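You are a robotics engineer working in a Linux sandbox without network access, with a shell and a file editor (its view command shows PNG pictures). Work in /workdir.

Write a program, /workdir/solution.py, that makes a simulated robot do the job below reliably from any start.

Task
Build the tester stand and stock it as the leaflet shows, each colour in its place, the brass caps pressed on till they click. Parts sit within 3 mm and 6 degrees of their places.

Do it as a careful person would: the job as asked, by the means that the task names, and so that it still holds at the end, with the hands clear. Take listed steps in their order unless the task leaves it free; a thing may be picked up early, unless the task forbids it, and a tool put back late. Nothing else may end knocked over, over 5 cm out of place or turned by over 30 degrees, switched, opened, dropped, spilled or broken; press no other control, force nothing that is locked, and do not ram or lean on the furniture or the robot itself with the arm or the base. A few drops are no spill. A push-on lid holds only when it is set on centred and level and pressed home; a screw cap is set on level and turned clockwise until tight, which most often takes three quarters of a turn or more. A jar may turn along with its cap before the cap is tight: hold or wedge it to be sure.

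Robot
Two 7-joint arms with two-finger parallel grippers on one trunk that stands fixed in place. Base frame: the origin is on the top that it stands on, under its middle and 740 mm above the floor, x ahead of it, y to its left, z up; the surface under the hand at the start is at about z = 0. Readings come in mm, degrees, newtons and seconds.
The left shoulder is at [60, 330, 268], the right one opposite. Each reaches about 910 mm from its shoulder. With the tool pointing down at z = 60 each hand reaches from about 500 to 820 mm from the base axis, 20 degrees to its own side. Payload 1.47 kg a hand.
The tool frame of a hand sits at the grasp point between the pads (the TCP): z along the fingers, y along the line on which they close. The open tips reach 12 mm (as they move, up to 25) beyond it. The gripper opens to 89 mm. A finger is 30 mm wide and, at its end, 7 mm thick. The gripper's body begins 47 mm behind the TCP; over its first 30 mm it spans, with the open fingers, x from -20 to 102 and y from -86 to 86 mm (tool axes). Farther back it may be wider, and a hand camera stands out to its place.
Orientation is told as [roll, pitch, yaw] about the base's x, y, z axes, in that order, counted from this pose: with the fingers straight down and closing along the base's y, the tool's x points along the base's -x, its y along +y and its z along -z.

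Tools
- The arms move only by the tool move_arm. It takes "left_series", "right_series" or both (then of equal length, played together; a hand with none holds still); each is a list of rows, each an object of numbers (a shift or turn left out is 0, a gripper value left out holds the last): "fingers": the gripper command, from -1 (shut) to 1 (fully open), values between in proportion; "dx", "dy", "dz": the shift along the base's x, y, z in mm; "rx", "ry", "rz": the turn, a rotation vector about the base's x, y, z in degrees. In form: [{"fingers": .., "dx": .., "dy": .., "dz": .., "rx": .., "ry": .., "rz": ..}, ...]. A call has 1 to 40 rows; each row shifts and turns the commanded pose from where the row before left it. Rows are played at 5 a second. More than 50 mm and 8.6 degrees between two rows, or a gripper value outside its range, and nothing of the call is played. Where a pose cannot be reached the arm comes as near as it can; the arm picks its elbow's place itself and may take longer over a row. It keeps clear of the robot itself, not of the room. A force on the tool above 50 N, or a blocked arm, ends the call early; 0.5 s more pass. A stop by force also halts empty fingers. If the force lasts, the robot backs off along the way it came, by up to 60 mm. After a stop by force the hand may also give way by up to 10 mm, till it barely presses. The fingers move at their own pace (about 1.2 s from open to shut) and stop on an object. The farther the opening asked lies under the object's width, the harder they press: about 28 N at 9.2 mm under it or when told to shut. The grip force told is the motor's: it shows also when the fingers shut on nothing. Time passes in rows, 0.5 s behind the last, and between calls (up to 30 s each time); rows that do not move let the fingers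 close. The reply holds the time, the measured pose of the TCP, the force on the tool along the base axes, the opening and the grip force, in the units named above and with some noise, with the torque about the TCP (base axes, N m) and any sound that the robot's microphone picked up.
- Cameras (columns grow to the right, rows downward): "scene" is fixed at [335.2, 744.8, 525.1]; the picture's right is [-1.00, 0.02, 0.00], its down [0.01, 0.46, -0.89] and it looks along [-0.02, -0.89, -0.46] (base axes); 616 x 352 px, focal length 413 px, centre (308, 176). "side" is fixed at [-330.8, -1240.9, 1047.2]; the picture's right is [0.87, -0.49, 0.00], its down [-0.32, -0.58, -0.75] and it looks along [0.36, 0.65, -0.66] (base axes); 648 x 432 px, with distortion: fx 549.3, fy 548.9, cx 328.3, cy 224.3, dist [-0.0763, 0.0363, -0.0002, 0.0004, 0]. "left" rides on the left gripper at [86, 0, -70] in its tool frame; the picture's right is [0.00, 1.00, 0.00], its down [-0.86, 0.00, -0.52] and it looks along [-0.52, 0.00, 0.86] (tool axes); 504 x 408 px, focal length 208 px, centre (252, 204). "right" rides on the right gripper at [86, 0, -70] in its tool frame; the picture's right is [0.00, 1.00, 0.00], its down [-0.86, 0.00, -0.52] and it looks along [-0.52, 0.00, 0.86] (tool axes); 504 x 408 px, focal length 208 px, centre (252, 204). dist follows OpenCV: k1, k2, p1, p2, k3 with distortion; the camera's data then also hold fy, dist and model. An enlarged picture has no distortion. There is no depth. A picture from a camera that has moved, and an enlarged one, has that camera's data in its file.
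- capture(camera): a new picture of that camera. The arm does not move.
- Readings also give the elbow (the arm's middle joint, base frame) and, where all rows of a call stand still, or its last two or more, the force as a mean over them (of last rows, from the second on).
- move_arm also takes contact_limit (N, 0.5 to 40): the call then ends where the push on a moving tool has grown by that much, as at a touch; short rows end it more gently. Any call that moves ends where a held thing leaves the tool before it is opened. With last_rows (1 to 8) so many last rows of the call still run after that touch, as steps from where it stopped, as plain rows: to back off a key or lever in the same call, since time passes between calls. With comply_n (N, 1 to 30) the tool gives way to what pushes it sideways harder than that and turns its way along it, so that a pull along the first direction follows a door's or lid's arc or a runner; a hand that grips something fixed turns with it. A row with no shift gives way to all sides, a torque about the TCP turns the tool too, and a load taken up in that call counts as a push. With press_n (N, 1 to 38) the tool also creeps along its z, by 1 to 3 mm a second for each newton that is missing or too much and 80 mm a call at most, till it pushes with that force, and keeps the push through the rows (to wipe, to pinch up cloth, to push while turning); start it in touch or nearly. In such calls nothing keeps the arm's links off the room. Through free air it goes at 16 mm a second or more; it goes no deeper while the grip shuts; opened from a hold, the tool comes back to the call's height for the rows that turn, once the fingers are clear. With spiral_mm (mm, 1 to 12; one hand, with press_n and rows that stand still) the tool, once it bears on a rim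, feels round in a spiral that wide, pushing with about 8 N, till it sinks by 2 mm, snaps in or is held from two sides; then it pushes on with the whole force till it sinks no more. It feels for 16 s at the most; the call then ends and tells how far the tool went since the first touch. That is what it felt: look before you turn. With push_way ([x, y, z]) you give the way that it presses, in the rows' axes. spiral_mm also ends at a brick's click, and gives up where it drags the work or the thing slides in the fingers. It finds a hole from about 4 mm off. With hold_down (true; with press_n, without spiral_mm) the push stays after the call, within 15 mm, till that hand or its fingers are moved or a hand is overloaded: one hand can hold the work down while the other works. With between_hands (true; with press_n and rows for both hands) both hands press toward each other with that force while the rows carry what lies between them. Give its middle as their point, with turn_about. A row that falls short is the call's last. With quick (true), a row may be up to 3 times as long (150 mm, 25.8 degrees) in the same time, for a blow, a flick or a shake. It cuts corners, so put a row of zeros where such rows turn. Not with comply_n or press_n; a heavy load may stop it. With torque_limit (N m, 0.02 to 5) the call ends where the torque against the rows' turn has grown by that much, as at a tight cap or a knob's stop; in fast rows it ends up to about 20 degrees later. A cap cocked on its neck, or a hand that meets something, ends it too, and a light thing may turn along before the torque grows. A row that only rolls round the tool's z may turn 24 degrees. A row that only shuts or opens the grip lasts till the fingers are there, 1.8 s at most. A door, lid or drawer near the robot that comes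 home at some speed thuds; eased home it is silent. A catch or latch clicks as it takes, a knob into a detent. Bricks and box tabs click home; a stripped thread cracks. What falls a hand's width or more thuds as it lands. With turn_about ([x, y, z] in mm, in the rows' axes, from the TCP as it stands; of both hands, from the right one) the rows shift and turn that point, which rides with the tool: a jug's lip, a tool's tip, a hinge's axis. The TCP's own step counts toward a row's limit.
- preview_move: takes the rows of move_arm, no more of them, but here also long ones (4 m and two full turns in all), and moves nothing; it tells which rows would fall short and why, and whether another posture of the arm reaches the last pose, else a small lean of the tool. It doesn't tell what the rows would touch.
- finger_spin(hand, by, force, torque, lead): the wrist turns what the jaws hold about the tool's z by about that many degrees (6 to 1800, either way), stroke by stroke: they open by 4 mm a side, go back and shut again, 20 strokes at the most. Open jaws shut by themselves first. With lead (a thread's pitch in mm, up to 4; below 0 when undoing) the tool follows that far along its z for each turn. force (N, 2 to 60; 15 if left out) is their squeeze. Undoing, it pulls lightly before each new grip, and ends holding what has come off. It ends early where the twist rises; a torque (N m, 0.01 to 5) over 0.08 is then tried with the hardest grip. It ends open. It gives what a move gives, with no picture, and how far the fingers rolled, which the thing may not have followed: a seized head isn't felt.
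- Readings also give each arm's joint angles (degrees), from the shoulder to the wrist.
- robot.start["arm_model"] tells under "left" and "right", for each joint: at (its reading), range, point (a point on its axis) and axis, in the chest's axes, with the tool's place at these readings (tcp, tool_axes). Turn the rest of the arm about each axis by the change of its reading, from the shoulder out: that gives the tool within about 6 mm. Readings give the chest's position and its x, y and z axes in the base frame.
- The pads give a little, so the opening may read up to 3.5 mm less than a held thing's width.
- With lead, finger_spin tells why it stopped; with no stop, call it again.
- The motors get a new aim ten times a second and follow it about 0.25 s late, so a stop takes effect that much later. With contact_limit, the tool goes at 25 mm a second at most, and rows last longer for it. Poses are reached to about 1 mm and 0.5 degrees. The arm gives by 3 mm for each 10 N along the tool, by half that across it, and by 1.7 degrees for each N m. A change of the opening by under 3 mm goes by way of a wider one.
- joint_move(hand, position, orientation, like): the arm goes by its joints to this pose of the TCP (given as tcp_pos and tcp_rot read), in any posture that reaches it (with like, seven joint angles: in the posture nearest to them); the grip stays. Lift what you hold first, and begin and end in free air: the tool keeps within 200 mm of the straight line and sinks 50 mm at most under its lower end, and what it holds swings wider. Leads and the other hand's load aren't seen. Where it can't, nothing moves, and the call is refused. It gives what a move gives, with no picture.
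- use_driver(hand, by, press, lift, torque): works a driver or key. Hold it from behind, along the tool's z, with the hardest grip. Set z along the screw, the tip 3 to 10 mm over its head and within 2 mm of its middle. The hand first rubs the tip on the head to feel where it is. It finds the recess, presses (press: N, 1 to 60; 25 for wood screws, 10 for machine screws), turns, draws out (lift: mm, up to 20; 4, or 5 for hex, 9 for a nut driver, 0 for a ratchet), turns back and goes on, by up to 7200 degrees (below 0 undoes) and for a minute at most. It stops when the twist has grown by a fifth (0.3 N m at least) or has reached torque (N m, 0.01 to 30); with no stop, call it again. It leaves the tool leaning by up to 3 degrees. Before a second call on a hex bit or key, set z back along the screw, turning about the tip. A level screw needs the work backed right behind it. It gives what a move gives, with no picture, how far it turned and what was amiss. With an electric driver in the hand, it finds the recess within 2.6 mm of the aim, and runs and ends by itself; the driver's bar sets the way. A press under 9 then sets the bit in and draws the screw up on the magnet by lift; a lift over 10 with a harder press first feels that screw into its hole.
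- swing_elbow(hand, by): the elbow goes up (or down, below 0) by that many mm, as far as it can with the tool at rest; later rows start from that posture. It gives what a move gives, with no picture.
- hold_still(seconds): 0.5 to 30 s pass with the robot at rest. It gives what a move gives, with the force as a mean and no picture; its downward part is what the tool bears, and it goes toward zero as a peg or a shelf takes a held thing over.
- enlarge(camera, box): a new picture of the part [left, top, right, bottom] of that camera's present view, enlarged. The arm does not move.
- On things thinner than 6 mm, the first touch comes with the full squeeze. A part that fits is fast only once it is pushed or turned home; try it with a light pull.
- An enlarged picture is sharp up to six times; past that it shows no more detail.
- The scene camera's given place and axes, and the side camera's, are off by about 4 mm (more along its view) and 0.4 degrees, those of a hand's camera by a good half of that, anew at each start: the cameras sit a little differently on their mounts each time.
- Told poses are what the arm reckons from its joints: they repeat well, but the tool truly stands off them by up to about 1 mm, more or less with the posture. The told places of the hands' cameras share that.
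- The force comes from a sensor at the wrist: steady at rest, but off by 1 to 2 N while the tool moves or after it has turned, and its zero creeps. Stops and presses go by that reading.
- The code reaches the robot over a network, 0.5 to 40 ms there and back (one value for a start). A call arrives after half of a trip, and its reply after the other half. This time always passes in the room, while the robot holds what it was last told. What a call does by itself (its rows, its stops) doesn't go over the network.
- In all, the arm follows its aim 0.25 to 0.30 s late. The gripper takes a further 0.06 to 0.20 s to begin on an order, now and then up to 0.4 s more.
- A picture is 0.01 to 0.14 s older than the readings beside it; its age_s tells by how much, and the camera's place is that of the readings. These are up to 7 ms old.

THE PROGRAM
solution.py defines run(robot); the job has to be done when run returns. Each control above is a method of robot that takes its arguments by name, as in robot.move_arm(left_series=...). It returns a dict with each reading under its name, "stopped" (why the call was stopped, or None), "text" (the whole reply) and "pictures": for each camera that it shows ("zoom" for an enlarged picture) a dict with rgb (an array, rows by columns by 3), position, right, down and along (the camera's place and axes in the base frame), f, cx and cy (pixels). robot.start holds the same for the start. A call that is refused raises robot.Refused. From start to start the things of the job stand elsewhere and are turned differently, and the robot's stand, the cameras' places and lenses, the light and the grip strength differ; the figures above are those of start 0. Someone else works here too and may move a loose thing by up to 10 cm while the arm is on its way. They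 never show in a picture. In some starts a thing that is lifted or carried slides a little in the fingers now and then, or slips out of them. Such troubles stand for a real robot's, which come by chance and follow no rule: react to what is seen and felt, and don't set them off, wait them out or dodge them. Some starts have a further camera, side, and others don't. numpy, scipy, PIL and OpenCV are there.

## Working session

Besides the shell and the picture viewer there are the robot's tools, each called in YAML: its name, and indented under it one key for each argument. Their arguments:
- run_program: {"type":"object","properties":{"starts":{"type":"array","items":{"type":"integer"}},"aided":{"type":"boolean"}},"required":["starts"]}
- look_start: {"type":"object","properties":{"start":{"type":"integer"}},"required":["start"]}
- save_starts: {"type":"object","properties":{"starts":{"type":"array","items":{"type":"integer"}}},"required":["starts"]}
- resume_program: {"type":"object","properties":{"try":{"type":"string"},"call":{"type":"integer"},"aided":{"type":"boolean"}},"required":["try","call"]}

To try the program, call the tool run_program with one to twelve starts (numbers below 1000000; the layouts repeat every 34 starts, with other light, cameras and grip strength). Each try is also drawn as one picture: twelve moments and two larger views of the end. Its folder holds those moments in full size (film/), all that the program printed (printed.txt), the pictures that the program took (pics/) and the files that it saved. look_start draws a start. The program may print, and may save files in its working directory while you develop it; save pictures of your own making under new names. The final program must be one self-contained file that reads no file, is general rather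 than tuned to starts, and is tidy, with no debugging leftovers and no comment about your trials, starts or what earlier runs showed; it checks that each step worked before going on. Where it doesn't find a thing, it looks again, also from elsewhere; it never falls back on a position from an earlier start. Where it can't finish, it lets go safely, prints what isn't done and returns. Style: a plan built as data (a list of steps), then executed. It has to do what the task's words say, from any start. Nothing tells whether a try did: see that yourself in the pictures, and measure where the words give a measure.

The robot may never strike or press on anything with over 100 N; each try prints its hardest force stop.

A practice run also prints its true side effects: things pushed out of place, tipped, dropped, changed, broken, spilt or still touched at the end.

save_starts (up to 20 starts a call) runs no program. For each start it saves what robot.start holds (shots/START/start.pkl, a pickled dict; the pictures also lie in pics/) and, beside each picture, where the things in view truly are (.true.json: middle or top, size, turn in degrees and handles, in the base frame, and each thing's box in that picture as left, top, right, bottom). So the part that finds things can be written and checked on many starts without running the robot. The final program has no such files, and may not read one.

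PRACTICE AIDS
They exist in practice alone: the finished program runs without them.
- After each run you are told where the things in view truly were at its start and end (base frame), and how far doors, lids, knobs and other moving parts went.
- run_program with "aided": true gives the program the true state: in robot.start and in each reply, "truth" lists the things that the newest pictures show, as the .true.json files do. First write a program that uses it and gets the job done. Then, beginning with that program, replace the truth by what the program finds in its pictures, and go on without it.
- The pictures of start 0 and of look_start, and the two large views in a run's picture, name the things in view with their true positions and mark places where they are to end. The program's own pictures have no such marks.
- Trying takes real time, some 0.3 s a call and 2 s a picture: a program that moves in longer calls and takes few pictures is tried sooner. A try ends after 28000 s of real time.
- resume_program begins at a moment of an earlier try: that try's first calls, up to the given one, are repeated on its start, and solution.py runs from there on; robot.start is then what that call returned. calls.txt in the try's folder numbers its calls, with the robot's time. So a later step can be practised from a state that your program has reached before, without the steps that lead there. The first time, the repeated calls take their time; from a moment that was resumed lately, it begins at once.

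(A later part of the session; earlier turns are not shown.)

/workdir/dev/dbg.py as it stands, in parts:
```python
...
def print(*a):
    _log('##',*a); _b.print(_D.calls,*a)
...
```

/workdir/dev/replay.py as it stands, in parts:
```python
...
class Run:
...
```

```bash
cd /workdir/dev && python3 - <<'E'
from replay import *
import collections
R=Run('/workdir/runs/025_start5')
c=collections.Counter(t['name'] for l in R.L.values() for t in l['truth'] or [])
print(c)
print(max(len(l['truth']) for l in R.L.values()))
for n,l in R.L.items():
    for t in l['truth']:
        if t['name']=='yellow serum tester' and n in (4,5,6,7,8,9,10,11,12,13,14,15,16,17,18,19,20,21,22,23,24,109,111,215,219,250,252,254,256,258,260): print(n,t['centre'],t.get('tilt'))
print(R.L[357]['truth'][0])
E
awk '$1>=100 && $1<=111' ../runs/025_start5/log.txt | grep -v play | cut -c1-150; grep "search yellow serum" ../runs/025_start5/log.txt | head -2
```

```text
Counter({'shelf cheek': 296, 'forked post': 296, 'tester stand base': 148, 'bottle shelf': 148, 'header sign': 148, 'purple serum tester': 148, 'purple cream tester': 148, 'purple name plate': 148, 'pink serum tester': 148, 'pink cream tester': 148, 'pink name plate': 148, 'green serum tester': 148, 'green cream tester': 148, 'green name plate': 148})
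16
{'name': 'tester stand base', 'centre': [262.0, -122.0, 13.0], 'size': [300.0, 172.0, 26.0], 'yaw': -90.0, 'tilt': 0, 'foot_top_z': [0.0, 26.0]}
 102  196 SINK cheek at +132 mm True proud -0.5 calls 3 at [-0.3  0.1 -0.5 -0.1  0.1 -0. ]
 106  198   fit base [105, 106] 61/89 n178 FIRM [-0.5  0.3 -0.1 -0.  -0.   0.1] 
 106  198   fit base [105, 106] 62/89 n178 FLAT [-0.6  0.3 -0.1 -0.   0.   0.2] 
 106  198   fit cheek [105, 106] 33/85 n194 STILL [-0.1 -0.  -0.  -0.  -0.   0. ] 
 106  198   fit cheek [105, 106] 33/85 n194 PROUD [-0.1 -0.1 -7.9 -0.  -0.   0. ] 
 106  198 PICK shelf [ 376. -566.   17.] tilt 4 right 0.5 w50 lean 0 to [ 287. -121.   80.] tilt 0
 107  201   swing r [-13, -30, 3, 148, -6, 69, 48] [ 332. -404.  204.] dq 0
 108  203   swing r [-42, -6, 3, 136, 5, 53, -18] [ 376. -569.  152.] dq 3
 109  203   fit rack [109] 74/79 n94 STILL [ 0.   0.3 -0.2 -0.  -0.  -0.1] 
 109  203   fit yellow serum bottle [109] 15/16 n78 STILL [ 0.3 -0.2 -0.1 -0.   0.  -0. ] BAD
 109  203   fit yellow serum bottle [109] 15/16 n78 STILL [ 0.3 -0.2 -0.1 -0.   0.  -0. ] BAD
 109  203   fit yellow serum bottle [109] 31/21 n79 LOOSE [-1.8 -4.3 -0.7  5.3 -5.5  1.3] BAD
 109  203   fit yellow serum bottle [109] 25/21 n73 STANDING [-6.8  1.6  0.  -0.   0.   0.1] BAD
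 109  203 ## shelf at +0 mm: the yellow serum bottle is not where it was
 111  205   fit base [111] 71/80 n70 STILL [-0.1  0.   0.2  0.1  0.   0.1] 
 111  205   fit leaflet [111] 0/0 n0 STILL [0. 0. 0. 0. 0. 0.] BAD
 111  205   fit rack [111] 74/68 n97 STILL [-0.1  0.4 -0.2 -0.  -0.  -0.1] 
 111  205   fit board [111] 38/30 n4 STILL [ 0.1 -0.  -0.  -0.  -0.  -0.1] 
 111  205   fit cheek [111] 65/67 n15 STILL [ 0.3  0.1 -0.   0.  -0.  -0.1] 
 111  205   fit cheek [111] 34/67 n25 STILL [-0.6 -0.2  0.  -0.   0.  -0.2] 
 111  205   fit purple name plate [111] 47/30 n41 STILL [-0.3  0.   0.1  0.  -0.   0.5] 
 111  205   fit pink name plate [111] 38/19 n29 STILL [ 0.3  0.3  0.  -0.   0.   0.6] BAD
 111  205   fit green name plate [111] 60/35 n61 STILL [ 0.4  0.1  0.  -0.  -0.   0.8] 
 111  205   fit yellow name plate [111] 0/0 n0 STILL [ 0.  0. -0.  0.  0.  0.] BAD
 111  205   fit forked post [111] 69/40 n40 STILL [0.1 0.1 0.  0.  0.  0.2] 
 111  205   fit forked post [111] 42/2 n4 STILL [ 0.2  0.  -0.   0.  -0.   0.2] BAD
 111  205   fit header sign [111] 61/51 n165 STILL [-0.2  0.7  0.1  0.  -0.  -0.3] 
 111  205   fit shelf [111] 71/92 n234 STILL [-0.1 -0.2  0.4  0.   0.  -0.1] 
 111  205   fit purple serum bottle [111] 0/0 n0 STILL [-0. -0.  0.  0.  0.  0.] BAD
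 111  205   fit pink serum bottle [111] 0/0 n0 STILL [ 0. -0.  0.  0.  0.  0.] BAD
 111  205   fit green serum bottle [111] 0/0 n0 STILL [ 0. -0.  0.  0.  0.  0.] BAD
 111  205   fit yellow serum bottle [111] 15/17 n78 STILL [ 0.1 -0.3 -0.1 -0.   0.  -0. ] BAD
 111  205   fit yellow serum bottle [111] 15/17 n78 STILL [ 0.1 -0.3 -0.1 -0.   0.  -0. ] BAD
 111  205   fit yellow serum bottle [111] 34/22 n78 LOOSE [-1.8 -4.4 -0.4  5.5 -5.2  1.2] BAD
 111  205   fit yellow serum bottle [111] 22/25 n72 STANDING [ 0.6  0.9 -0.  -0.   0.   0. ] BAD
 111  205   fit purple cream jar [111] 0/0 n0 STILL [-0. -0.  0.  0.  0.  0.] BAD
 111  205   fit pink cream jar [111] 0/0 n0 STILL [ 0. -0. -0.  0.  0.  0.] BAD
 111  205   fit green cream jar [111] 0/0 n0 STILL [ 0. -0.  0.  0.  0.  0.] BAD
 111  205   fit yellow cream jar [111] 0/0 n0 STILL [ 0. -0.  0.  0.  0.  0.] BAD
 111  205   fit brass cap [111] 50/2 n7 STILL [-0.   0.1  0.1 -0.   0.  -0.1] BAD
 111  205   fit brass cap [111] 0/0 n0 STILL [ 0.  0. -0.  0.  0.  0.] BAD
 111  205   fit yellow serum bottle [111] 0/0 n0  [-0. -0.  0.  0.  0.  0.] BAD
 111  205   fit yellow serum bottle [111] 3/1 n14  [ 0.  -0.2 -0.2  0.   0.  -0. ] BAD
 111  205   fit yellow serum bottle [111] 38/0 n23  [ 5.4  1.  -0.5  0.4 -1.2  0. ] BAD
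 111  205   fit yellow serum bottle [111] 9/1 n8  [ 0.3  0.  -0.1  0.  -0.1 -0. ] BAD
 111  205   search yellow serum bottle ('64/47 n35', [457.0, -606.0, 66.0], 2) 
 111  205   fit yellow serum bottle [111] 64/47 n35 STILL [-0.  -0.   0.1  0.  -0.  -0. ] 
 111  205   fit yellow serum bottle [111] 65/47 n35 LOOSE [-0.   0.   0.7  0.1 -0.  -0. ] 
 111  205   fit yellow serum bottle [111] 42/38 n35 STANDING [ 0.4 -1.  -0.3  0.   0.  -0. ] 
 111  205 PICK shelf [ 376. -566.   17.] tilt 4 right 0.2 w50 lean 0 to [ 287. -121.   80.] tilt 0
  24   38   search yellow serum bottle ('43/36 n144', [348.0, -551.0, 61.0], 6) 
 111  205   search yellow serum bottle ('64/47 n35', [457.0, -606.0, 66.0], 2) 
```

```bash
cd /workdir && wc -l src/*.py dev/*.py && cat build.sh && cat src/a_geom.py src/b_arm.py src/c_parts.py
```

```text
   178 src/a_geom.py
   165 src/b_arm.py
   257 src/c_parts.py
   326 src/d_vision.py
   276 src/e_motion.py
   284 src/f_finding.py
   245 src/g_grasping.py
   436 src/h_building.py
    12 src/z_main.py
    19 dev/caps.py
    23 dev/crop.py
    65 dev/dbg.py
    24 dev/drop.py
     3 dev/ed.py
    79 dev/ex.py
    26 dev/exp1.py
    30 dev/exp2.py
    28 dev/exp3.py
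    52 dev/kin0.py
  2179 dev/lib.py
    83 dev/mock.py
    37 dev/model_main.py
    34 dev/open0.py
    25 dev/pole.py
    43 dev/replay.py
    15 dev/res.py
     8 dev/stats.py
    27 dev/survey_main.py
    16 dev/t1.py
    17 dev/t10.py
    33 dev/t11.py
    12 dev/t12.py
    15 dev/t13.py
     4 dev/t14.py
    12 dev/t15.py
    23 dev/t16.py
    23 dev/t17.py
    22 dev/t18.py
    31 dev/t19.py
    23 dev/t2.py
    40 dev/t20.py
    19 dev/t21.py
    17 dev/t3.py
     9 dev/t4.py
    22 dev/t5.py
    14 dev/t6.py
    24 dev/t7.py
    36 dev/t8.py
    21 dev/t9.py
    28 dev/top.py
    39 dev/vis.py
  5479 total
#!/bin/bash
# concatenates the sources; further files given as arguments are appended
cd /workdir
cat src/[a-z]_*.py "$@" > solution.py
cat src/[a-z]_*.py > dev/lib.py
python3 -m py_compile solution.py
"""Builds the tester stand and stocks it as its leaflet shows.

The hand cameras find every part by fitting a model of it to their pictures. A planner
picks hand, grasp and posture, each part is measured in the fingers before it goes in,
and each step is checked by sight before the next one begins. Units: mm, degrees, N.
"""
import contextlib
import itertools
import re
from collections import namedtuple

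import cv2
import numpy as np
from scipy.sparse.csgraph import dijkstra
from scipy.spatial.transform import Rotation

# ---------------------------------------------------------------- poses

AHEAD, UP = np.array([1.0, 0.0, 0.0]), np.array([0.0, 0.0, 1.0])


def pose(place=(0, 0, 0), axes=None):
    T = np.eye(4)
    T[:3, 3] = place
    if axes is not None:
        T[:3, :3] = axes
    return T


def shift(x=0.0, y=0.0, z=0.0):
    return pose((x, y, z))


def turn(x=0.0, y=0.0, z=0.0):
    """The turn given by a rotation vector in degrees."""
    return pose(axes=Rotation.from_rotvec([x, y, z], degrees=True).as_matrix())


def inverse(T):
    return pose(-T[:3, :3].T @ T[:3, 3], T[:3, :3].T)


def apply(T, points):
    """Points carried by a pose, or by each of a stack of poses."""
    moved = np.asarray(points, float) @ np.swapaxes(T[..., :3, :3], -1, -2)
    return moved + (T[:3, 3] if T.ndim == 2 else T[..., None, :3, 3])


def rotvec(axes):
    return Rotation.from_matrix(axes[:3, :3]).as_rotvec(degrees=True)


def gap(A, B):
    """Distance and angle between two poses."""
    return (np.linalg.norm(A[:3, 3] - B[:3, 3]),
            np.linalg.norm(rotvec(A[:3, :3] @ B[:3, :3].T)))


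def unit(v):
    return v / (np.linalg.norm(v, axis=-1, keepdims=True) + 1e-12)


def angle(a, b):
    return np.degrees(np.arccos(np.clip(unit(a) @ unit(b), -1, 1)))


def heading(v):
    return np.degrees(np.arctan2(v[1], v[0]))


def twisted(T, twists):
    """T moved by each twist (shift, then rotation vector) along its own axes."""
    twists = np.atleast_2d(twists)
    moves = np.tile(np.eye(4), (len(twists), 1, 1))
    moves[:, :3, :3] = Rotation.from_rotvec(twists[:, 3:], degrees=True).as_matrix()
    moves[:, :3, 3] = twists[:, :3]
    return T @ moves


def ramp(values, low, high):
    return np.clip((values - low) / (high - low), 0, 1)


def lattice(*axes):
    return np.array(list(itertools.product(*axes)), float)


def span(half, step):
    n = int(round(half / step))
    return np.arange(-n, n + 1) * step


# ---------------------------------------------------------------- solids

Solid = namedtuple("Solid", "pose half round")


def block(size, middle=(0, 0, 0)):
    return Solid(shift(*middle), np.array(size) / 2.0, False)


def rod(diameter, low, high):
    half = np.array([diameter, diameter, high - low]) / 2.0
    return Solid(shift(z=(low + high) / 2.0), half, True)


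def placed(T, solids):
    return [s._replace(pose=T @ s.pose) for s in solids]


def solid_distance(solid, points):
    local = np.abs((points - solid.pose[:3, 3]) @ solid.pose[:3, :3])
    if solid.round:
        out = np.stack([np.hypot(local[..., 0], local[..., 1]), local[..., 2]], -1) - solid.half[1:]
    else:
        out = local - solid.half
    return np.linalg.norm(np.maximum(out, 0), axis=-1) + np.minimum(out.max(-1), 0)


def room(balls, solids, far=60.0):
    """Least distance between each set of balls (..., n, 4) and the solids, up to `far`."""
    flat = balls.reshape(-1, 4)
    best = np.full(len(flat), far)
    reach = flat[:, 3] + far
    for solid in solids:
        extent = np.abs(solid.pose[:3, :3]) @ solid.half
        near = np.flatnonzero(np.abs(flat[:, 2] - solid.pose[2, 3]) < extent[2] + reach)
        for k in (1, 0):
            near = near[np.abs(flat[near, k] - solid.pose[k, 3]) < extent[k] + reach[near]]
        if len(near):
            found = solid_distance(solid, flat[near, :3]) - flat[near, 3]
            best[near] = np.minimum(best[near], found)
    return best.reshape(balls.shape[:-1]).min(-1)


def ball_room(a, b):
    """Least distance between two sets of balls, for each of a stack."""
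    squares = ((a[..., :3] ** 2).sum(-1)[..., :, None] + (b[..., :3] ** 2).sum(-1)[..., None, :]
               - 2 * a[..., :3] @ np.swapaxes(b[..., :3], -1, -2))
    apart = np.sqrt(np.maximum(squares, 0)) - a[..., :, None, 3] - b[..., None, :, 3]
    return apart.min((-1, -2))


def carried(T, balls):
    centres = apply(T, balls[:, :3])
    return np.concatenate([centres, np.broadcast_to(balls[:, 3:], centres.shape[:-1] + (1,))], -1)


def balls_of(solids, step=16.0):
    """Balls that stand in for the solids in a test for collisions."""
    out = []
    for s in solids:
        radius = min(s.half.min(), 15.0 if s.round else 5.0)
        inner = s.half - radius
        axes = [np.linspace(-h, h, int(np.ceil(2 * h / step)) + 1) for h in inner]
        centres = lattice(*axes)
        if s.round:
            centres[:, :2] = unit(centres[:, :2]) * inner[0]
        out.append(np.c_[apply(s.pose, centres), np.full(len(centres), radius)])
    return np.vstack(out)


def entry(eye, ways, solid, slack=0.0):
    """Where each ray from the eye enters the solid, in lengths of its way; inf if it misses."""
    start = (eye - solid.pose[:3, 3]) @ solid.pose[:3, :3]
    way = ways @ solid.pose[:3, :3] + 1e-9
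    half = solid.half - slack
    a, b = (-half - start) / way, (half - start) / way
    enter, leave = np.minimum(a, b), np.maximum(a, b)
    if solid.round:
        square = way[..., 0] ** 2 + way[..., 1] ** 2
        middle = -(way[..., :2] @ start[:2]) / square
        root = np.sqrt(np.maximum(middle ** 2 - (start[:2] @ start[:2] - half[0] ** 2) / square, 0))
        enter[..., 0], leave[..., 0] = middle - root, middle + root
    enter = np.maximum(np.maximum(enter[..., 0], enter[..., 1]), np.maximum(enter[..., 2], 0))
    return np.where(enter < np.minimum(np.minimum(leave[..., 0], leave[..., 1]), leave[..., 2]), enter, np.inf)


# ---------------------------------------------------------------- the robot's body

HANDS = ("left", "right")
SIDE = {"left": 1.0, "right": -1.0}
SHOULDER = {hand: np.array([60.0, 330.0 * SIDE[hand], 267.9]) for hand in HANDS}
SENSE = {"left": np.array([-1.0, 1, -1, 1, -1, 1, -1]), "right": np.ones(7)}
LIMITS = np.array([[-175, 175], [-116, 118], [-175, 175], [-3, 181],
                   [-175, 175], [8, 178], [-175, 175]], float)
UPPER_ARM, FOREARM, WRIST = np.array([[52.5, 0, 293], [-77.5, 0, 342.5], [-76, 0, 246.8]])
FLANGE = np.diag([-1.0, -1.0, 1.0])
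DOWN = pose(axes=np.diag([-1.0, 1.0, -1.0]))
CAMERA_TILT = 31.1
MOUNT = shift(85.6, 0, -70.4) @ turn(y=-CAMERA_TILT) @ turn(z=90)
OPEN = 88.8
PARKED = np.array([-30.0, -10, 0, 65, 0, 80, 0])

# The camera mast, the feet of the arms, the table top and the wall behind it.
MAST = [rod(92, 0, 88), block((180, 52, 16), (-17, 0, 92)), block((130, 100, 150), (-135, 0, 780)),
        *placed(shift(-3, 0, 95) @ turn(y=-15), [rod(38, 0, 640)])]
FEET = [solid for hand in HANDS for solid in placed(
    shift(*SHOULDER[hand][:2]), [rod(130, 0, 12), block((50, 60, 50), (-65, 0, 35))])]
TABLE = block((4000, 4000, 200), (0, 0, -100))
WALL = block((200, 4000, 4000), (870, 0, 0))

# Balls (x, y, z, radius) that fill the links of the right arm; the left is its mirror image.
LINK_BALLS = [np.array(link, float) for link in (
    [(0, 0, -235, 52), (0, 0, -175, 48), (0, 0, -115, 48), (0, 0, -55, 48), (0, 0, 0, 48)],
    [(0, 65, 0, 48), (0, 68, 55, 48), (0, 65, 110, 50), (0, 0, 110, 50), (0, 0, 175, 48)],
    [(-40, 0, -70, 46), (0, 10, 0, 46)],
    [(0, -50, 0, 46), (-40, -55, 45, 44), (-77, -30, 80, 46), (-77, 0, 110, 44), (-77, 0, 170, 44)],
    [(0, 0, -130, 42), (0, -30, -80, 38), (0, -60, -35, 35), (0, -55, 0, 40)],
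    [(0, 0, 0, 44), (-40, 0, 0, 44), (-76, 0, -15, 42), (-76, 0, 45, 40), (-76, 0, 85, 38)])]
PALM_BALLS = np.array(
    [(x, y, -57, 11) for x in (-11, 5, 21) for y in (-40, -20, 0, 20, 40)]
    + [(x, y, z, r) for x, z, r in ((5, -78, 28), (3, -104, 32), (0, -132, 36)) for y in (-25, 0, 25)]
    + [(-46, y, z, 11) for y in (-9, 9) for z in (-91, -109)]
    + [(50, 0, -113, 8), (68, 0, -102, 8), (92, -8, -83, 20), (92, 8, -83, 20)], float)


def tip_reach(width):
    """How far the finger tips reach beyond the TCP at this opening."""
    return np.sqrt(54.73 ** 2 - (width / 2 - 9.4) ** 2) - 30.04


def knuckle(width):
    """y and z of the outermost point of a finger's linkage."""
    return 46 + 0.37 * width, -41 - 0.3 * width


def finger_balls(width):
    tip, (y, z) = tip_reach(width), knuckle(width)
    inner = width / 2
    one = [(x, inner + 3, tip - back, 3) for x in (-12.5, -4, 4, 12.5) for back in (3, 12, 24, 37)]
    one += [(x, inner + 8, tip - back, 5) for x in (-4, 4) for back in (15, 25, 35)]
    one += [(x, inner + 10, tip - 46, 8) for x in (-7, 7)]
    one += [(0, (inner + 14 + y) / 2, (tip - 46 + z) / 2, 9), (0, y, z, 9)]
    one = np.array(one, float)
    return np.vstack([one, one * [1, -1, 1, 1]])


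def hand_balls(width):
    return np.vstack([finger_balls(width), PALM_BALLS])


def hand_solids(width):
    """The parts of a hand that hide things from its own camera, with a little to spare."""
    tip, (y, z) = tip_reach(width), knuckle(width)
    out = [block((64, 104, 105), (1, 0, -98))]
    for s in (-1, 1):
        start, end = np.array([0, s * (width / 2 + 11), tip - 46]), np.array([0, s * y, z])
        slope = np.degrees(np.arctan2(end[2] - start[2], end[1] - start[1]))
        link = block((18, np.linalg.norm(end - start) + 18, 24))
        out += [block((33.5, 8, 44), (0, s * (width / 2 + 3), tip - 20.6)),
                block((19, 9, 36), (0, s * (width / 2 + 10), tip - 26)),
                block((31, 20, 36), (0, s * (width / 2 + 10), tip - 55)),
                link._replace(pose=pose((start + end) / 2) @ turn(x=slope))]
    return out


def _about(axis, radians):
    c, s = np.cos(radians), np.sin(radians)
    i, j = (0, 1) if axis == 2 else (2, 0)
    R = np.zeros(np.shape(radians) + (3, 3))
    R[..., axis, axis] = 1
    R[..., i, i], R[..., i, j], R[..., j, i], R[..., j, j] = c, -s, s, c
    return R


def link_poses(hand, joints):
    """Poses of the six links and of the tool, for one posture or a stack of them."""
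    radians = np.radians(np.asarray(joints, float) * SENSE[hand])
    steps = {2: UPPER_ARM, 5: WRIST, 3: FOREARM}
    axes, place, out = np.eye(3), SHOULDER[hand], []
    for k in range(7):
        axes = axes @ _about(1 if k % 2 else 2, radians[..., k])
        if k - 1 in (3, 5):
            place = place + out[-1][..., :3, :3] @ steps[k - 1]
        elif k == 2:
            place = place + axes @ steps[k]
        T = np.zeros(radians.shape[:-1] + (4, 4))
        T[..., :3, :3], T[..., :3, 3], T[..., 3, 3] = axes @ FLANGE if k == 6 else axes, place, 1
        out.append(T)
    return out


def link_balls(hand, links):
    return [carried(T, balls * [1, -SIDE[hand], 1, 1]) for T, balls in zip(links, LINK_BALLS)]


def postures(hand, tool, step=4.0):
    """The postures that put the tool at this pose, one set for each value of the last joint."""
    last = np.radians(span(172, step))
    sixth = tool[:3, :3] @ FLANGE @ _about(2, -last)
    line = tool[:3, 3] - sixth @ WRIST - SHOULDER[hand]
    upper, fore = np.linalg.norm(UPPER_ARM), np.linalg.norm(FOREARM)
    bend = ((line ** 2).sum(1) - upper ** 2 - fore ** 2) / (2 * upper * fore)
    fourth = (np.arccos(np.clip(bend, -1, 1)) + np.arctan2(UPPER_ARM[0], UPPER_ARM[2])
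              - np.arctan2(FOREARM[0], FOREARM[2]))
    folded = UPPER_ARM + _about(1, fourth) @ FOREARM
    slant = np.arctan2(folded[:, 0], folded[:, 2])
    along = unit(line)
    share = (along * sixth[:, :, 1]).sum(1)
    first = unit(sixth[:, :, 1] - share[:, None] * along)
    cosine = -share / (np.tan(fourth - slant) * np.sqrt(1 - share ** 2 + 1e-12))
    valid = (np.abs(bend) < 1) & (np.abs(cosine) < 1)
    sine = np.sqrt(np.clip(1 - cosine ** 2, 0, 1))
    out = []
    for swivel in (1, -1):
        across = cosine[:, None] * first + swivel * sine[:, None] * np.cross(along, first)
        third = np.stack([across, np.cross(along, across), along], -1) @ _about(1, -slant)
        rest = np.swapaxes(third @ _about(1, fourth), 1, 2) @ sixth
        for s in (1, -1):
            out.append(np.stack([
                np.arctan2(s * third[:, 1, 2], s * third[:, 0, 2]),
                s * np.arccos(np.clip(third[:, 2, 2], -1, 1)),
                np.arctan2(s * third[:, 2, 1], -s * third[:, 2, 0]), fourth,
                np.arctan2(-rest[:, 0, 1], rest[:, 1, 1]),
                np.arctan2(-rest[:, 2, 0], rest[:, 2, 2]), last], 1)[valid])
    joints = np.degrees(np.vstack(out)) * SENSE[hand]
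    return joints[joint_slack(joints) > 1.5]


def joint_slack(joints):
    return np.minimum(joints - LIMITS[:, 0], LIMITS[:, 1] - joints).min(-1)


def self_room(links, tool_balls):
    """Room between the far end of an arm and its own column and upper arm."""
    column = np.concatenate(links[:2], -2)
    return np.minimum(ball_room(np.concatenate([links[4], links[5], tool_balls], -2), column),
                      ball_room(tool_balls, np.concatenate([links[2], links[3]], -2)))


def strain(hand, joints):
    """How awkward postures are: elbow low or aside, joints near their ends, arm stretched."""
    links = link_poses(hand, joints)
    elbow, wrist = (links[k][..., :3, 3] - SHOULDER[hand] for k in (2, 4))
    aside = np.abs((elbow * unit(np.cross(wrist, UP))).sum(-1))
    ends = np.minimum(joints - LIMITS[:, 0], LIMITS[:, 1] - joints)
    return (aside / 120 + np.maximum(60 - elbow[..., 2], 0) / 40
            + (np.maximum(14 - ends, 0) ** 2).sum(-1) / 50
            + (np.abs(joints[..., [0, 2, 4]]) ** 2).sum(-1) / 150 ** 2
            + np.maximum(np.linalg.norm(wrist, axis=-1) - 600, 0) ** 2 / 500)


# ---------------------------------------------------------------- the parts
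# A part's frame has z up from the middle of its foot and x along its length. An edge sample
# is a point, a direction and the normals of the two faces that meet there; a paint sample
# is a point and a normal, filed under a tint ("own" stands for the colour of the thing).


def segment(a, b, first, second, step):
    a, b = np.array(a, float), np.array(b, float)
    count = max(1, round(np.linalg.norm(b - a) / step))
    return [(a + (b - a) * (k + 0.5) / count, unit(b - a), first, second) for k in range(count)]


def prism(outline, thickness, step):
    """The edges of an outline (x, z; anticlockwise from the front) drawn out along y."""
    corners = np.array([(x, 0, z) for x, z in outline], float)
    ahead = np.roll(corners, -1, 0)
    normals, half = unit(np.cross(ahead - corners, [0, -1, 0])), np.array([0, thickness / 2, 0])
    out = []
    for k, (a, b) in enumerate(zip(corners, ahead)):
        out += segment(a - half, a + half, normals[k - 1], normals[k], step)
        for face in (half, -half):
            out += segment(a + face, b + face, normals[k], unit(face), step)
    return out


def slab(length, thickness, low, high, step):
    x = length / 2
    return prism([(-x, low), (x, low), (x, high), (-x, high)], thickness, step)


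def spun(edges, *yaws):
    return [np.array(edge) @ turn(z=yaw)[:3, :3].T for yaw in yaws for edge in edges]


def mirrored(half):
    return half + [(-x, z) for x, z in half[::-1]]


def slot(x, y, z, length, width, step, normal=UP):
    corners = [(x + i * length / 2, y + j * width / 2, z) for i, j in ((1, 1), (-1, 1), (-1, -1), (1, -1))]
    return [e for k in range(4) for e in segment(corners[k - 1], corners[k], normal, normal, step)]


def spokes(count):
    angles = np.arange(count) * 2 * np.pi / count
    return np.c_[np.cos(angles), np.sin(angles), np.zeros(count)]


def ring(radius, z, step, x=0.0, y=0.0, faces=(90, 90)):
    """A level circle; `faces` tells how far the normals that meet there point upward."""
    return [((x, y, z) + radius * out, np.cross(UP, out),
             *(np.cos(rise) * out + np.sin(rise) * UP for rise in np.radians(faces)))
            for out in spokes(round(2 * np.pi * radius / step))]


def flank(profile, step):
    """Samples (radius, z, normal's radial and upward part) along a turned profile."""
    return [(p[0], p[2], way[2], -way[0]) for (r0, z0), (r1, z1) in profile
            for p, way, _, _ in segment((r0, 0, z0), (r1, 0, z1), UP, UP, step)]


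def patch(xs, ys, zs, normal):
    return [(point, normal) for point in lattice(xs, ys, zs)]


def band(radius, heights, count=8):
    return [(radius * out + z * UP, out) for out in spokes(count) for z in heights]


def both_faces(xs, thickness, zs):
    return [p for s in (1, -1) for p in patch(xs, [s * thickness / 2], zs, (0, s, 0))]


# The jaws close along the part's y (across = 0) or x (across = 90) on `width`, `x` from its
# middle. The fingers go down to the height `tip`; slanted, they go `reach` past the middle.
Grip = namedtuple("Grip", "across width x tip reach cost")


class Kind:
    """The shape, the look and the handling of one kind of thing; no holes reach into its core."""

    def __init__(self, name, solids, edges, paint, flanks=(), turns=(0, 180), lying=(), grips=(), core=None):
        self.name, self.solids, self.turns, self.grips = name, solids, turns, grips
        self.core = [core] if core else solids
        self.edges, self.flanks = np.array(edges, float), np.array(flanks, float).reshape(-1, 4)
        self.paint = {tint: np.array(samples, float) for tint, samples in paint.items()}
        self.round = bool(len(flanks))
        self.corners = np.vstack([apply(s.pose, s.half * (
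            np.vstack([spokes(12) + UP, spokes(12) - UP]) if s.round else lattice(*[(-1, 1)] * 3)))
            for s in solids])
        self.middle = (self.corners.min(0) + self.corners.max(0)) / 2
        self.radius = np.linalg.norm(self.corners - self.middle, axis=1).max()
        self.rests = [np.eye(4)] + [turn(*way) for way in lying]
        self.flip = pose(self.middle) @ turn(y=180) @ pose(-self.middle)
        self.balls = balls_of(solids) if grips else None

    def outline(self, eyes, skip=1):
        """Edge points and directions for each eye (in the part's frame), and which face it."""
        points, ways, *normals = np.swapaxes(self.edges[::skip], 0, 1)
        facing = np.maximum(*(eyes @ n.T - (n * points).sum(1) for n in normals)) > 0
        points, ways = (np.broadcast_to(a, (len(eyes),) + a.shape) for a in (points, ways))
        radius, z, outward, upward = self.flanks[::skip].T
        cosine = ((radius - upward * (eyes[:, 2:] - z) / outward)
                  / (np.hypot(eyes[:, :1], eyes[:, 1:2]) + 1e-6))
        for side in (1, -1) if self.round else ():
            around = np.arctan2(eyes[:, 1:2], eyes[:, :1]) + side * np.arccos(np.clip(cosine, -1, 1))
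            c, s = np.cos(around), np.sin(around)
            points = np.hstack([points, np.stack([radius * c, radius * s, z + 0 * c], -1)])
            ways = np.hstack([ways, np.stack([-upward * c, -upward * s, outward + 0 * c], -1)])
            facing = np.hstack([facing, np.abs(cosine) < 0.9])
        return points, ways, facing


COLUMNS = (-93, -31, 31, 93)
COLOURS = ("purple", "pink", "green", "yellow")
ON_SIDE, ON_END, UPSIDE_DOWN = (90, 0, 0), (0, 90, 0), (180, 0, 0)

BASE = Kind(
    "base", [block((300, 172, 26), (0, 0, 13))],
    slot(0, 0, 26, 300, 172, 6)
    + [e for x in COLUMNS for e in ring(20.65, 26, 4, x, -32) + slot(x, -72, 26, 43.2, 5.3, 4)]
    + [e for s in (1, -1) for e in slot(132 * s, 26, 26, 13, 51, 4) + slot(110 * s, 70, 26, 17, 17, 4)],
    {"wood": patch((-140, -62, 0, 62, 140), (-60, 10, 78), [26], UP)},
    turns=(0,), core=block((300, 172, 10), (0, 0, 5)))
CHEEK = Kind(
    "cheek", [block((50, 12, 60), (0, 0, 30)), block((22, 12, 20), (0, 0, 70))],
    prism(mirrored([(25, 1.5), (25, 60), (11, 60), (11, 78.9)]), 12, 2.5) + slot(0, 0, 80.1, 19.8, 9.8, 2.5),
    {"wood": both_faces((-18, 0, 18), 12, (20, 50)) + patch((-18, 18), [0], [60], UP)},
    lying=[ON_SIDE, ON_END], grips=[Grip(90, 50, 0, 30, 4.5, 0), Grip(0, 12, 0, 40, 16, 1.5)])
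SHELF = Kind(
    "shelf", [block((290, 50, 20), (0, 0, 10))],
    slot(0, 0, 20, 290, 50, 5) + slab(290, 50, 0, 20, 14)
    + [e for x in COLUMNS for e in ring(15.5, 20, 3.5, x)]
    + [e for s in (1, -1) for z, normal in ((20, UP), (0, -UP)) for e in slot(132 * s, 0, z, 13, 23, 3, normal)],
    {"wood": [p for z, normal in ((20, UP), (0, -UP)) for p in patch((-118, -62, 0, 62, 118), (-18, 0, 18), [z], normal)]
     + both_faces((-100, 0, 100), 50, [10])},
    lying=[ON_END, ON_SIDE, UPSIDE_DOWN], grips=[Grip(0, 50, x, 3, 16, abs(x) / 40) for x in (0, -62, 62)], core=block((290, 50, 5), (0, 0, 2.5)))
BOTTLE = Kind(
    "serum bottle", [rod(30, 0, 57), rod(20, 57, 79), rod(9.4, 79, 96)],
    ring(15, 2.4, 3, faces=(-90, 0)) + ring(15.1, 17.3, 3, faces=(0, 0)) + ring(15.2, 50, 3, faces=(0, 0))
    + ring(9.6, 77.9, 2.5, faces=(30, 90)) + ring(4.6, 93.3, 2.5, faces=(10, 60)),
    {"own": band(15, (20, 47)), "dark": band(10, (66, 75), 5) + patch((-6, 6), (-6, 6), [79], UP)
     + patch([0], [0], (90, 94), UP)},
    flank([((15.1, 3), (15.1, 54)), ((10.5, 64), (10.5, 77)), ((4.95, 80), (4.95, 92))], 3),
    turns=range(0, 360, 10), lying=[ON_SIDE],
    grips=[Grip(0, 30, 0, 32, 12, 0), Grip(0, 30, 0, 20, 12, 0.3), Grip(0, 30, 0, 30, 5, 1), Grip(0, 20.5, 0, 62, 6, 2)])
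JAR = Kind(
    "cream jar", [rod(40, 0, 40)],
    ring(20, 2.2, 3.5, faces=(-90, 0)) + ring(20.1, 15.1, 3, faces=(0, 0))
    + ring(20.2, 38.8, 3, faces=(0, 45)) + ring(18.8, 40.3, 2.5, faces=(45, 90)),
    {"own": band(20, (26, 35), 10) + patch((-12, 0, 12), (-12, 0, 12), [40], UP)},
    flank([((20.1, 3), (20.1, 38))], 3),
    turns=range(0, 360, 10), lying=[ON_SIDE, UPSIDE_DOWN],
    grips=[Grip(0, 40, 0, 20, 17, 0), Grip(0, 40, 0, 27, 6, 0.7)])
PLATE = Kind(
    "name plate", [block((42, 4, 34), (0, 0, 17))], slab(42, 4, 1.2, 34, 2),
    {"own": both_faces(span(14, 4.7), 4, (6, 9, 12)) + both_faces((-17, 0, 17), 4, (18, 31.5))
     + patch((-15, -5, 5, 15), [0], [34], UP)
     + [p for s in (1, -1) for p in patch([21 * s], [0], (4, 12, 20, 28), (s, 0, 0))]},
    lying=[ON_SIDE], grips=[Grip(90, 42, 0, 18.5, 1, 0), Grip(0, 4, 0, 19, 16, 3)])
POST = Kind(
    "forked post",
    [block((16, 16, 170), (0, 0, 85))] + [block((16, 5.4, 52), (0, y, 196)) for y in (-5.3, 5.3)],
    spun(prism(mirrored([(8, 1.5), (8, 221.6), (2.5, 221.6), (2.5, 170)]), 16, 3), 90),
    {"brown": band(8, (40, 90, 140, 165), 4)},
    lying=[ON_SIDE, ON_END],
    grips=[Grip(across, 16, 0, tip, 6.5, cost) for across in (0, 90) for tip, cost in ((170, 0), (115, 0.5))])
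SIGN = Kind(
    "header sign", [block((256, 4, 38), (0, 0, 33)), block((202, 4, 14), (0, 0, 7))],
    prism(mirrored([(101, 1.2), (101, 15.2), (128, 15.2), (128, 52)]), 4, 3),
    {"green": both_faces((-115, -90, -70, 70, 90, 115), 4, (25, 45)) + patch(span(100, 40), [0], [52], UP)},
    lying=[ON_SIDE], grips=[Grip(0, 4, -36, 22, 16, 0), Grip(0, 4, 0, 22, 16, 1)])
CAP = Kind(
    "brass cap", [block((23.2, 23.2, 13), (0, 0, 6.5))],
    spun([e for x, z, face in ((11.45, 0.25, -UP), (11.45, 10.6, AHEAD), (11.05, 12.85, UP))
          for e in segment((x, -x, z), (x, x, z), AHEAD, face, 2.5)]
         + segment((11.45, 11.45, 0), (11.45, 11.45, 10.6), AHEAD, np.cross(UP, AHEAD), 2.5), 0, 90, 180, 270)
    + slot(0, 0, 0, 17.6, 17.6, 1.2, -UP),
    {"brass": [p for z, normal in ((13, UP), (0, -UP)) for p in patch((-7, 0, 7), (-7, 0, 7), [z], normal)]
     + band(11.6, [6], 4)},
    turns=range(0, 360, 90), lying=[ON_SIDE, UPSIDE_DOWN], grips=[Grip(0, 23.2, 0, 2.5, 9.5, 0)])

# Where the rack holds its parts, and the size of each holder.
RACK_PLACES = ([(CHEEK, shift(x, 30, 9), (60, 21, 8)) for x in (-105, -20)]
               + [(PLATE, shift(x, 88, 9) @ turn(z=90), (52, 13, 8)) for x in (-120, -65, -10, 45)]
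               + [(POST, shift(115, y, 9) @ turn(z=90), (26, 26, 24)) for y in (85, 30)]
               + [(SIGN, shift(0, -25, 9), (212, 13, 10))])
RACK = Kind(
    "rack", [block((300, 240, 9), (0, 0, 4.5))]
    + [s for _, T, size in RACK_PLACES for s in placed(T, [block(size, (0, 0, size[2] / 2))])],
    slot(0, 0, 9, 300, 240, 6),
    {"wood": patch(span(130, 65), (-100, -60, 0, 65), [9], UP),
     "green": [(point + (0, -25, 9), normal) for point, normal in SIGN.paint["green"]]},
    turns=(0,), core=block((300, 240, 9), (0, 0, 4.5)))
BOARD = Kind("board", [block((250, 230, 9), (0, 0, 4.5))], slot(0, 0, 9, 250, 230, 6),
             {"wood": patch(span(110, 55), span(100, 50), [9], UP)})

# The leaflet leans back; its plan view shows the colours of the four columns as discs.
PAGE = turn(x=55)
PAGE_RULES = [((-210, 0), (210, 0)), ((-210, 0), (-210, 297)), ((210, 0), (210, 297))]
DISCS = apply(PAGE, [(x, 29, 4) for x in (88, 113, 138, 163)])
LEAFLET = Kind(
    "leaflet", placed(PAGE, [block((424, 300, 8), (0, 148, 0))]) + [block((424, 110, 130), (0, 150, 65))],
    [np.array(e) @ PAGE[:3, :3].T for e in slot(127, 41, 4, 121, 64, 5) + [
        e for a, b in PAGE_RULES for e in segment((*a, 4), (*b, 4), UP, UP, 10)]],
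    {"wood": np.array(patch((73, 100, 125, 150, 178), (18, 41, 60), [4], UP)) @ PAGE[:3, :3].T}, turns=(0,))


class Socket:
    """A hole that holds a part of one kind; `seat` is that part's pose on the holder."""

    def __init__(self, kind, holder, seat):
        self.kind, self.holder, self.seat = kind, holder, seat

    def pose(self):
        return None if self.holder.pose is None else self.holder.pose @ self.seat


class Thing:
    """One thing on the table. `pose` is None while its place is not known."""

    def __init__(self, kind, colour=None):
        self.kind, self.colour = kind, colour
        self.pose = self.socket = self.lost_at = None
        self.doubtful = False

    def __str__(self):
        return f"{self.colour} {self.kind.name}" if self.colour else self.kind.name

    def hue(self):
        return self.colour or next(iter(self.kind.paint)).replace("brass", "yellow")

    def solids(self):
        return placed(self.pose, self.kind.solids)

    def middle(self):
        return apply(self.pose, self.kind.middle)

    def corners(self):
        return apply(self.pose, self.kind.corners)

    def upright(self):
        return angle(self.pose[:3, 2], UP) < 10

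    def lose(self):
        self.lost_at, self.doubtful = self.middle(), True
        self.pose = self.socket = None


def matched(kind, T, like):
    """Of the poses in which the part looks as it does at T, the one nearest to `like`."""
    relative = T[:3, :3].T @ like[:3, :3]
    twist = heading((relative[0, 0] + relative[1, 1], relative[1, 0] - relative[0, 1]))
    step = 360 / len(kind.turns)
    return T @ turn(z=twist if kind.round else step * round(twist / step))
```

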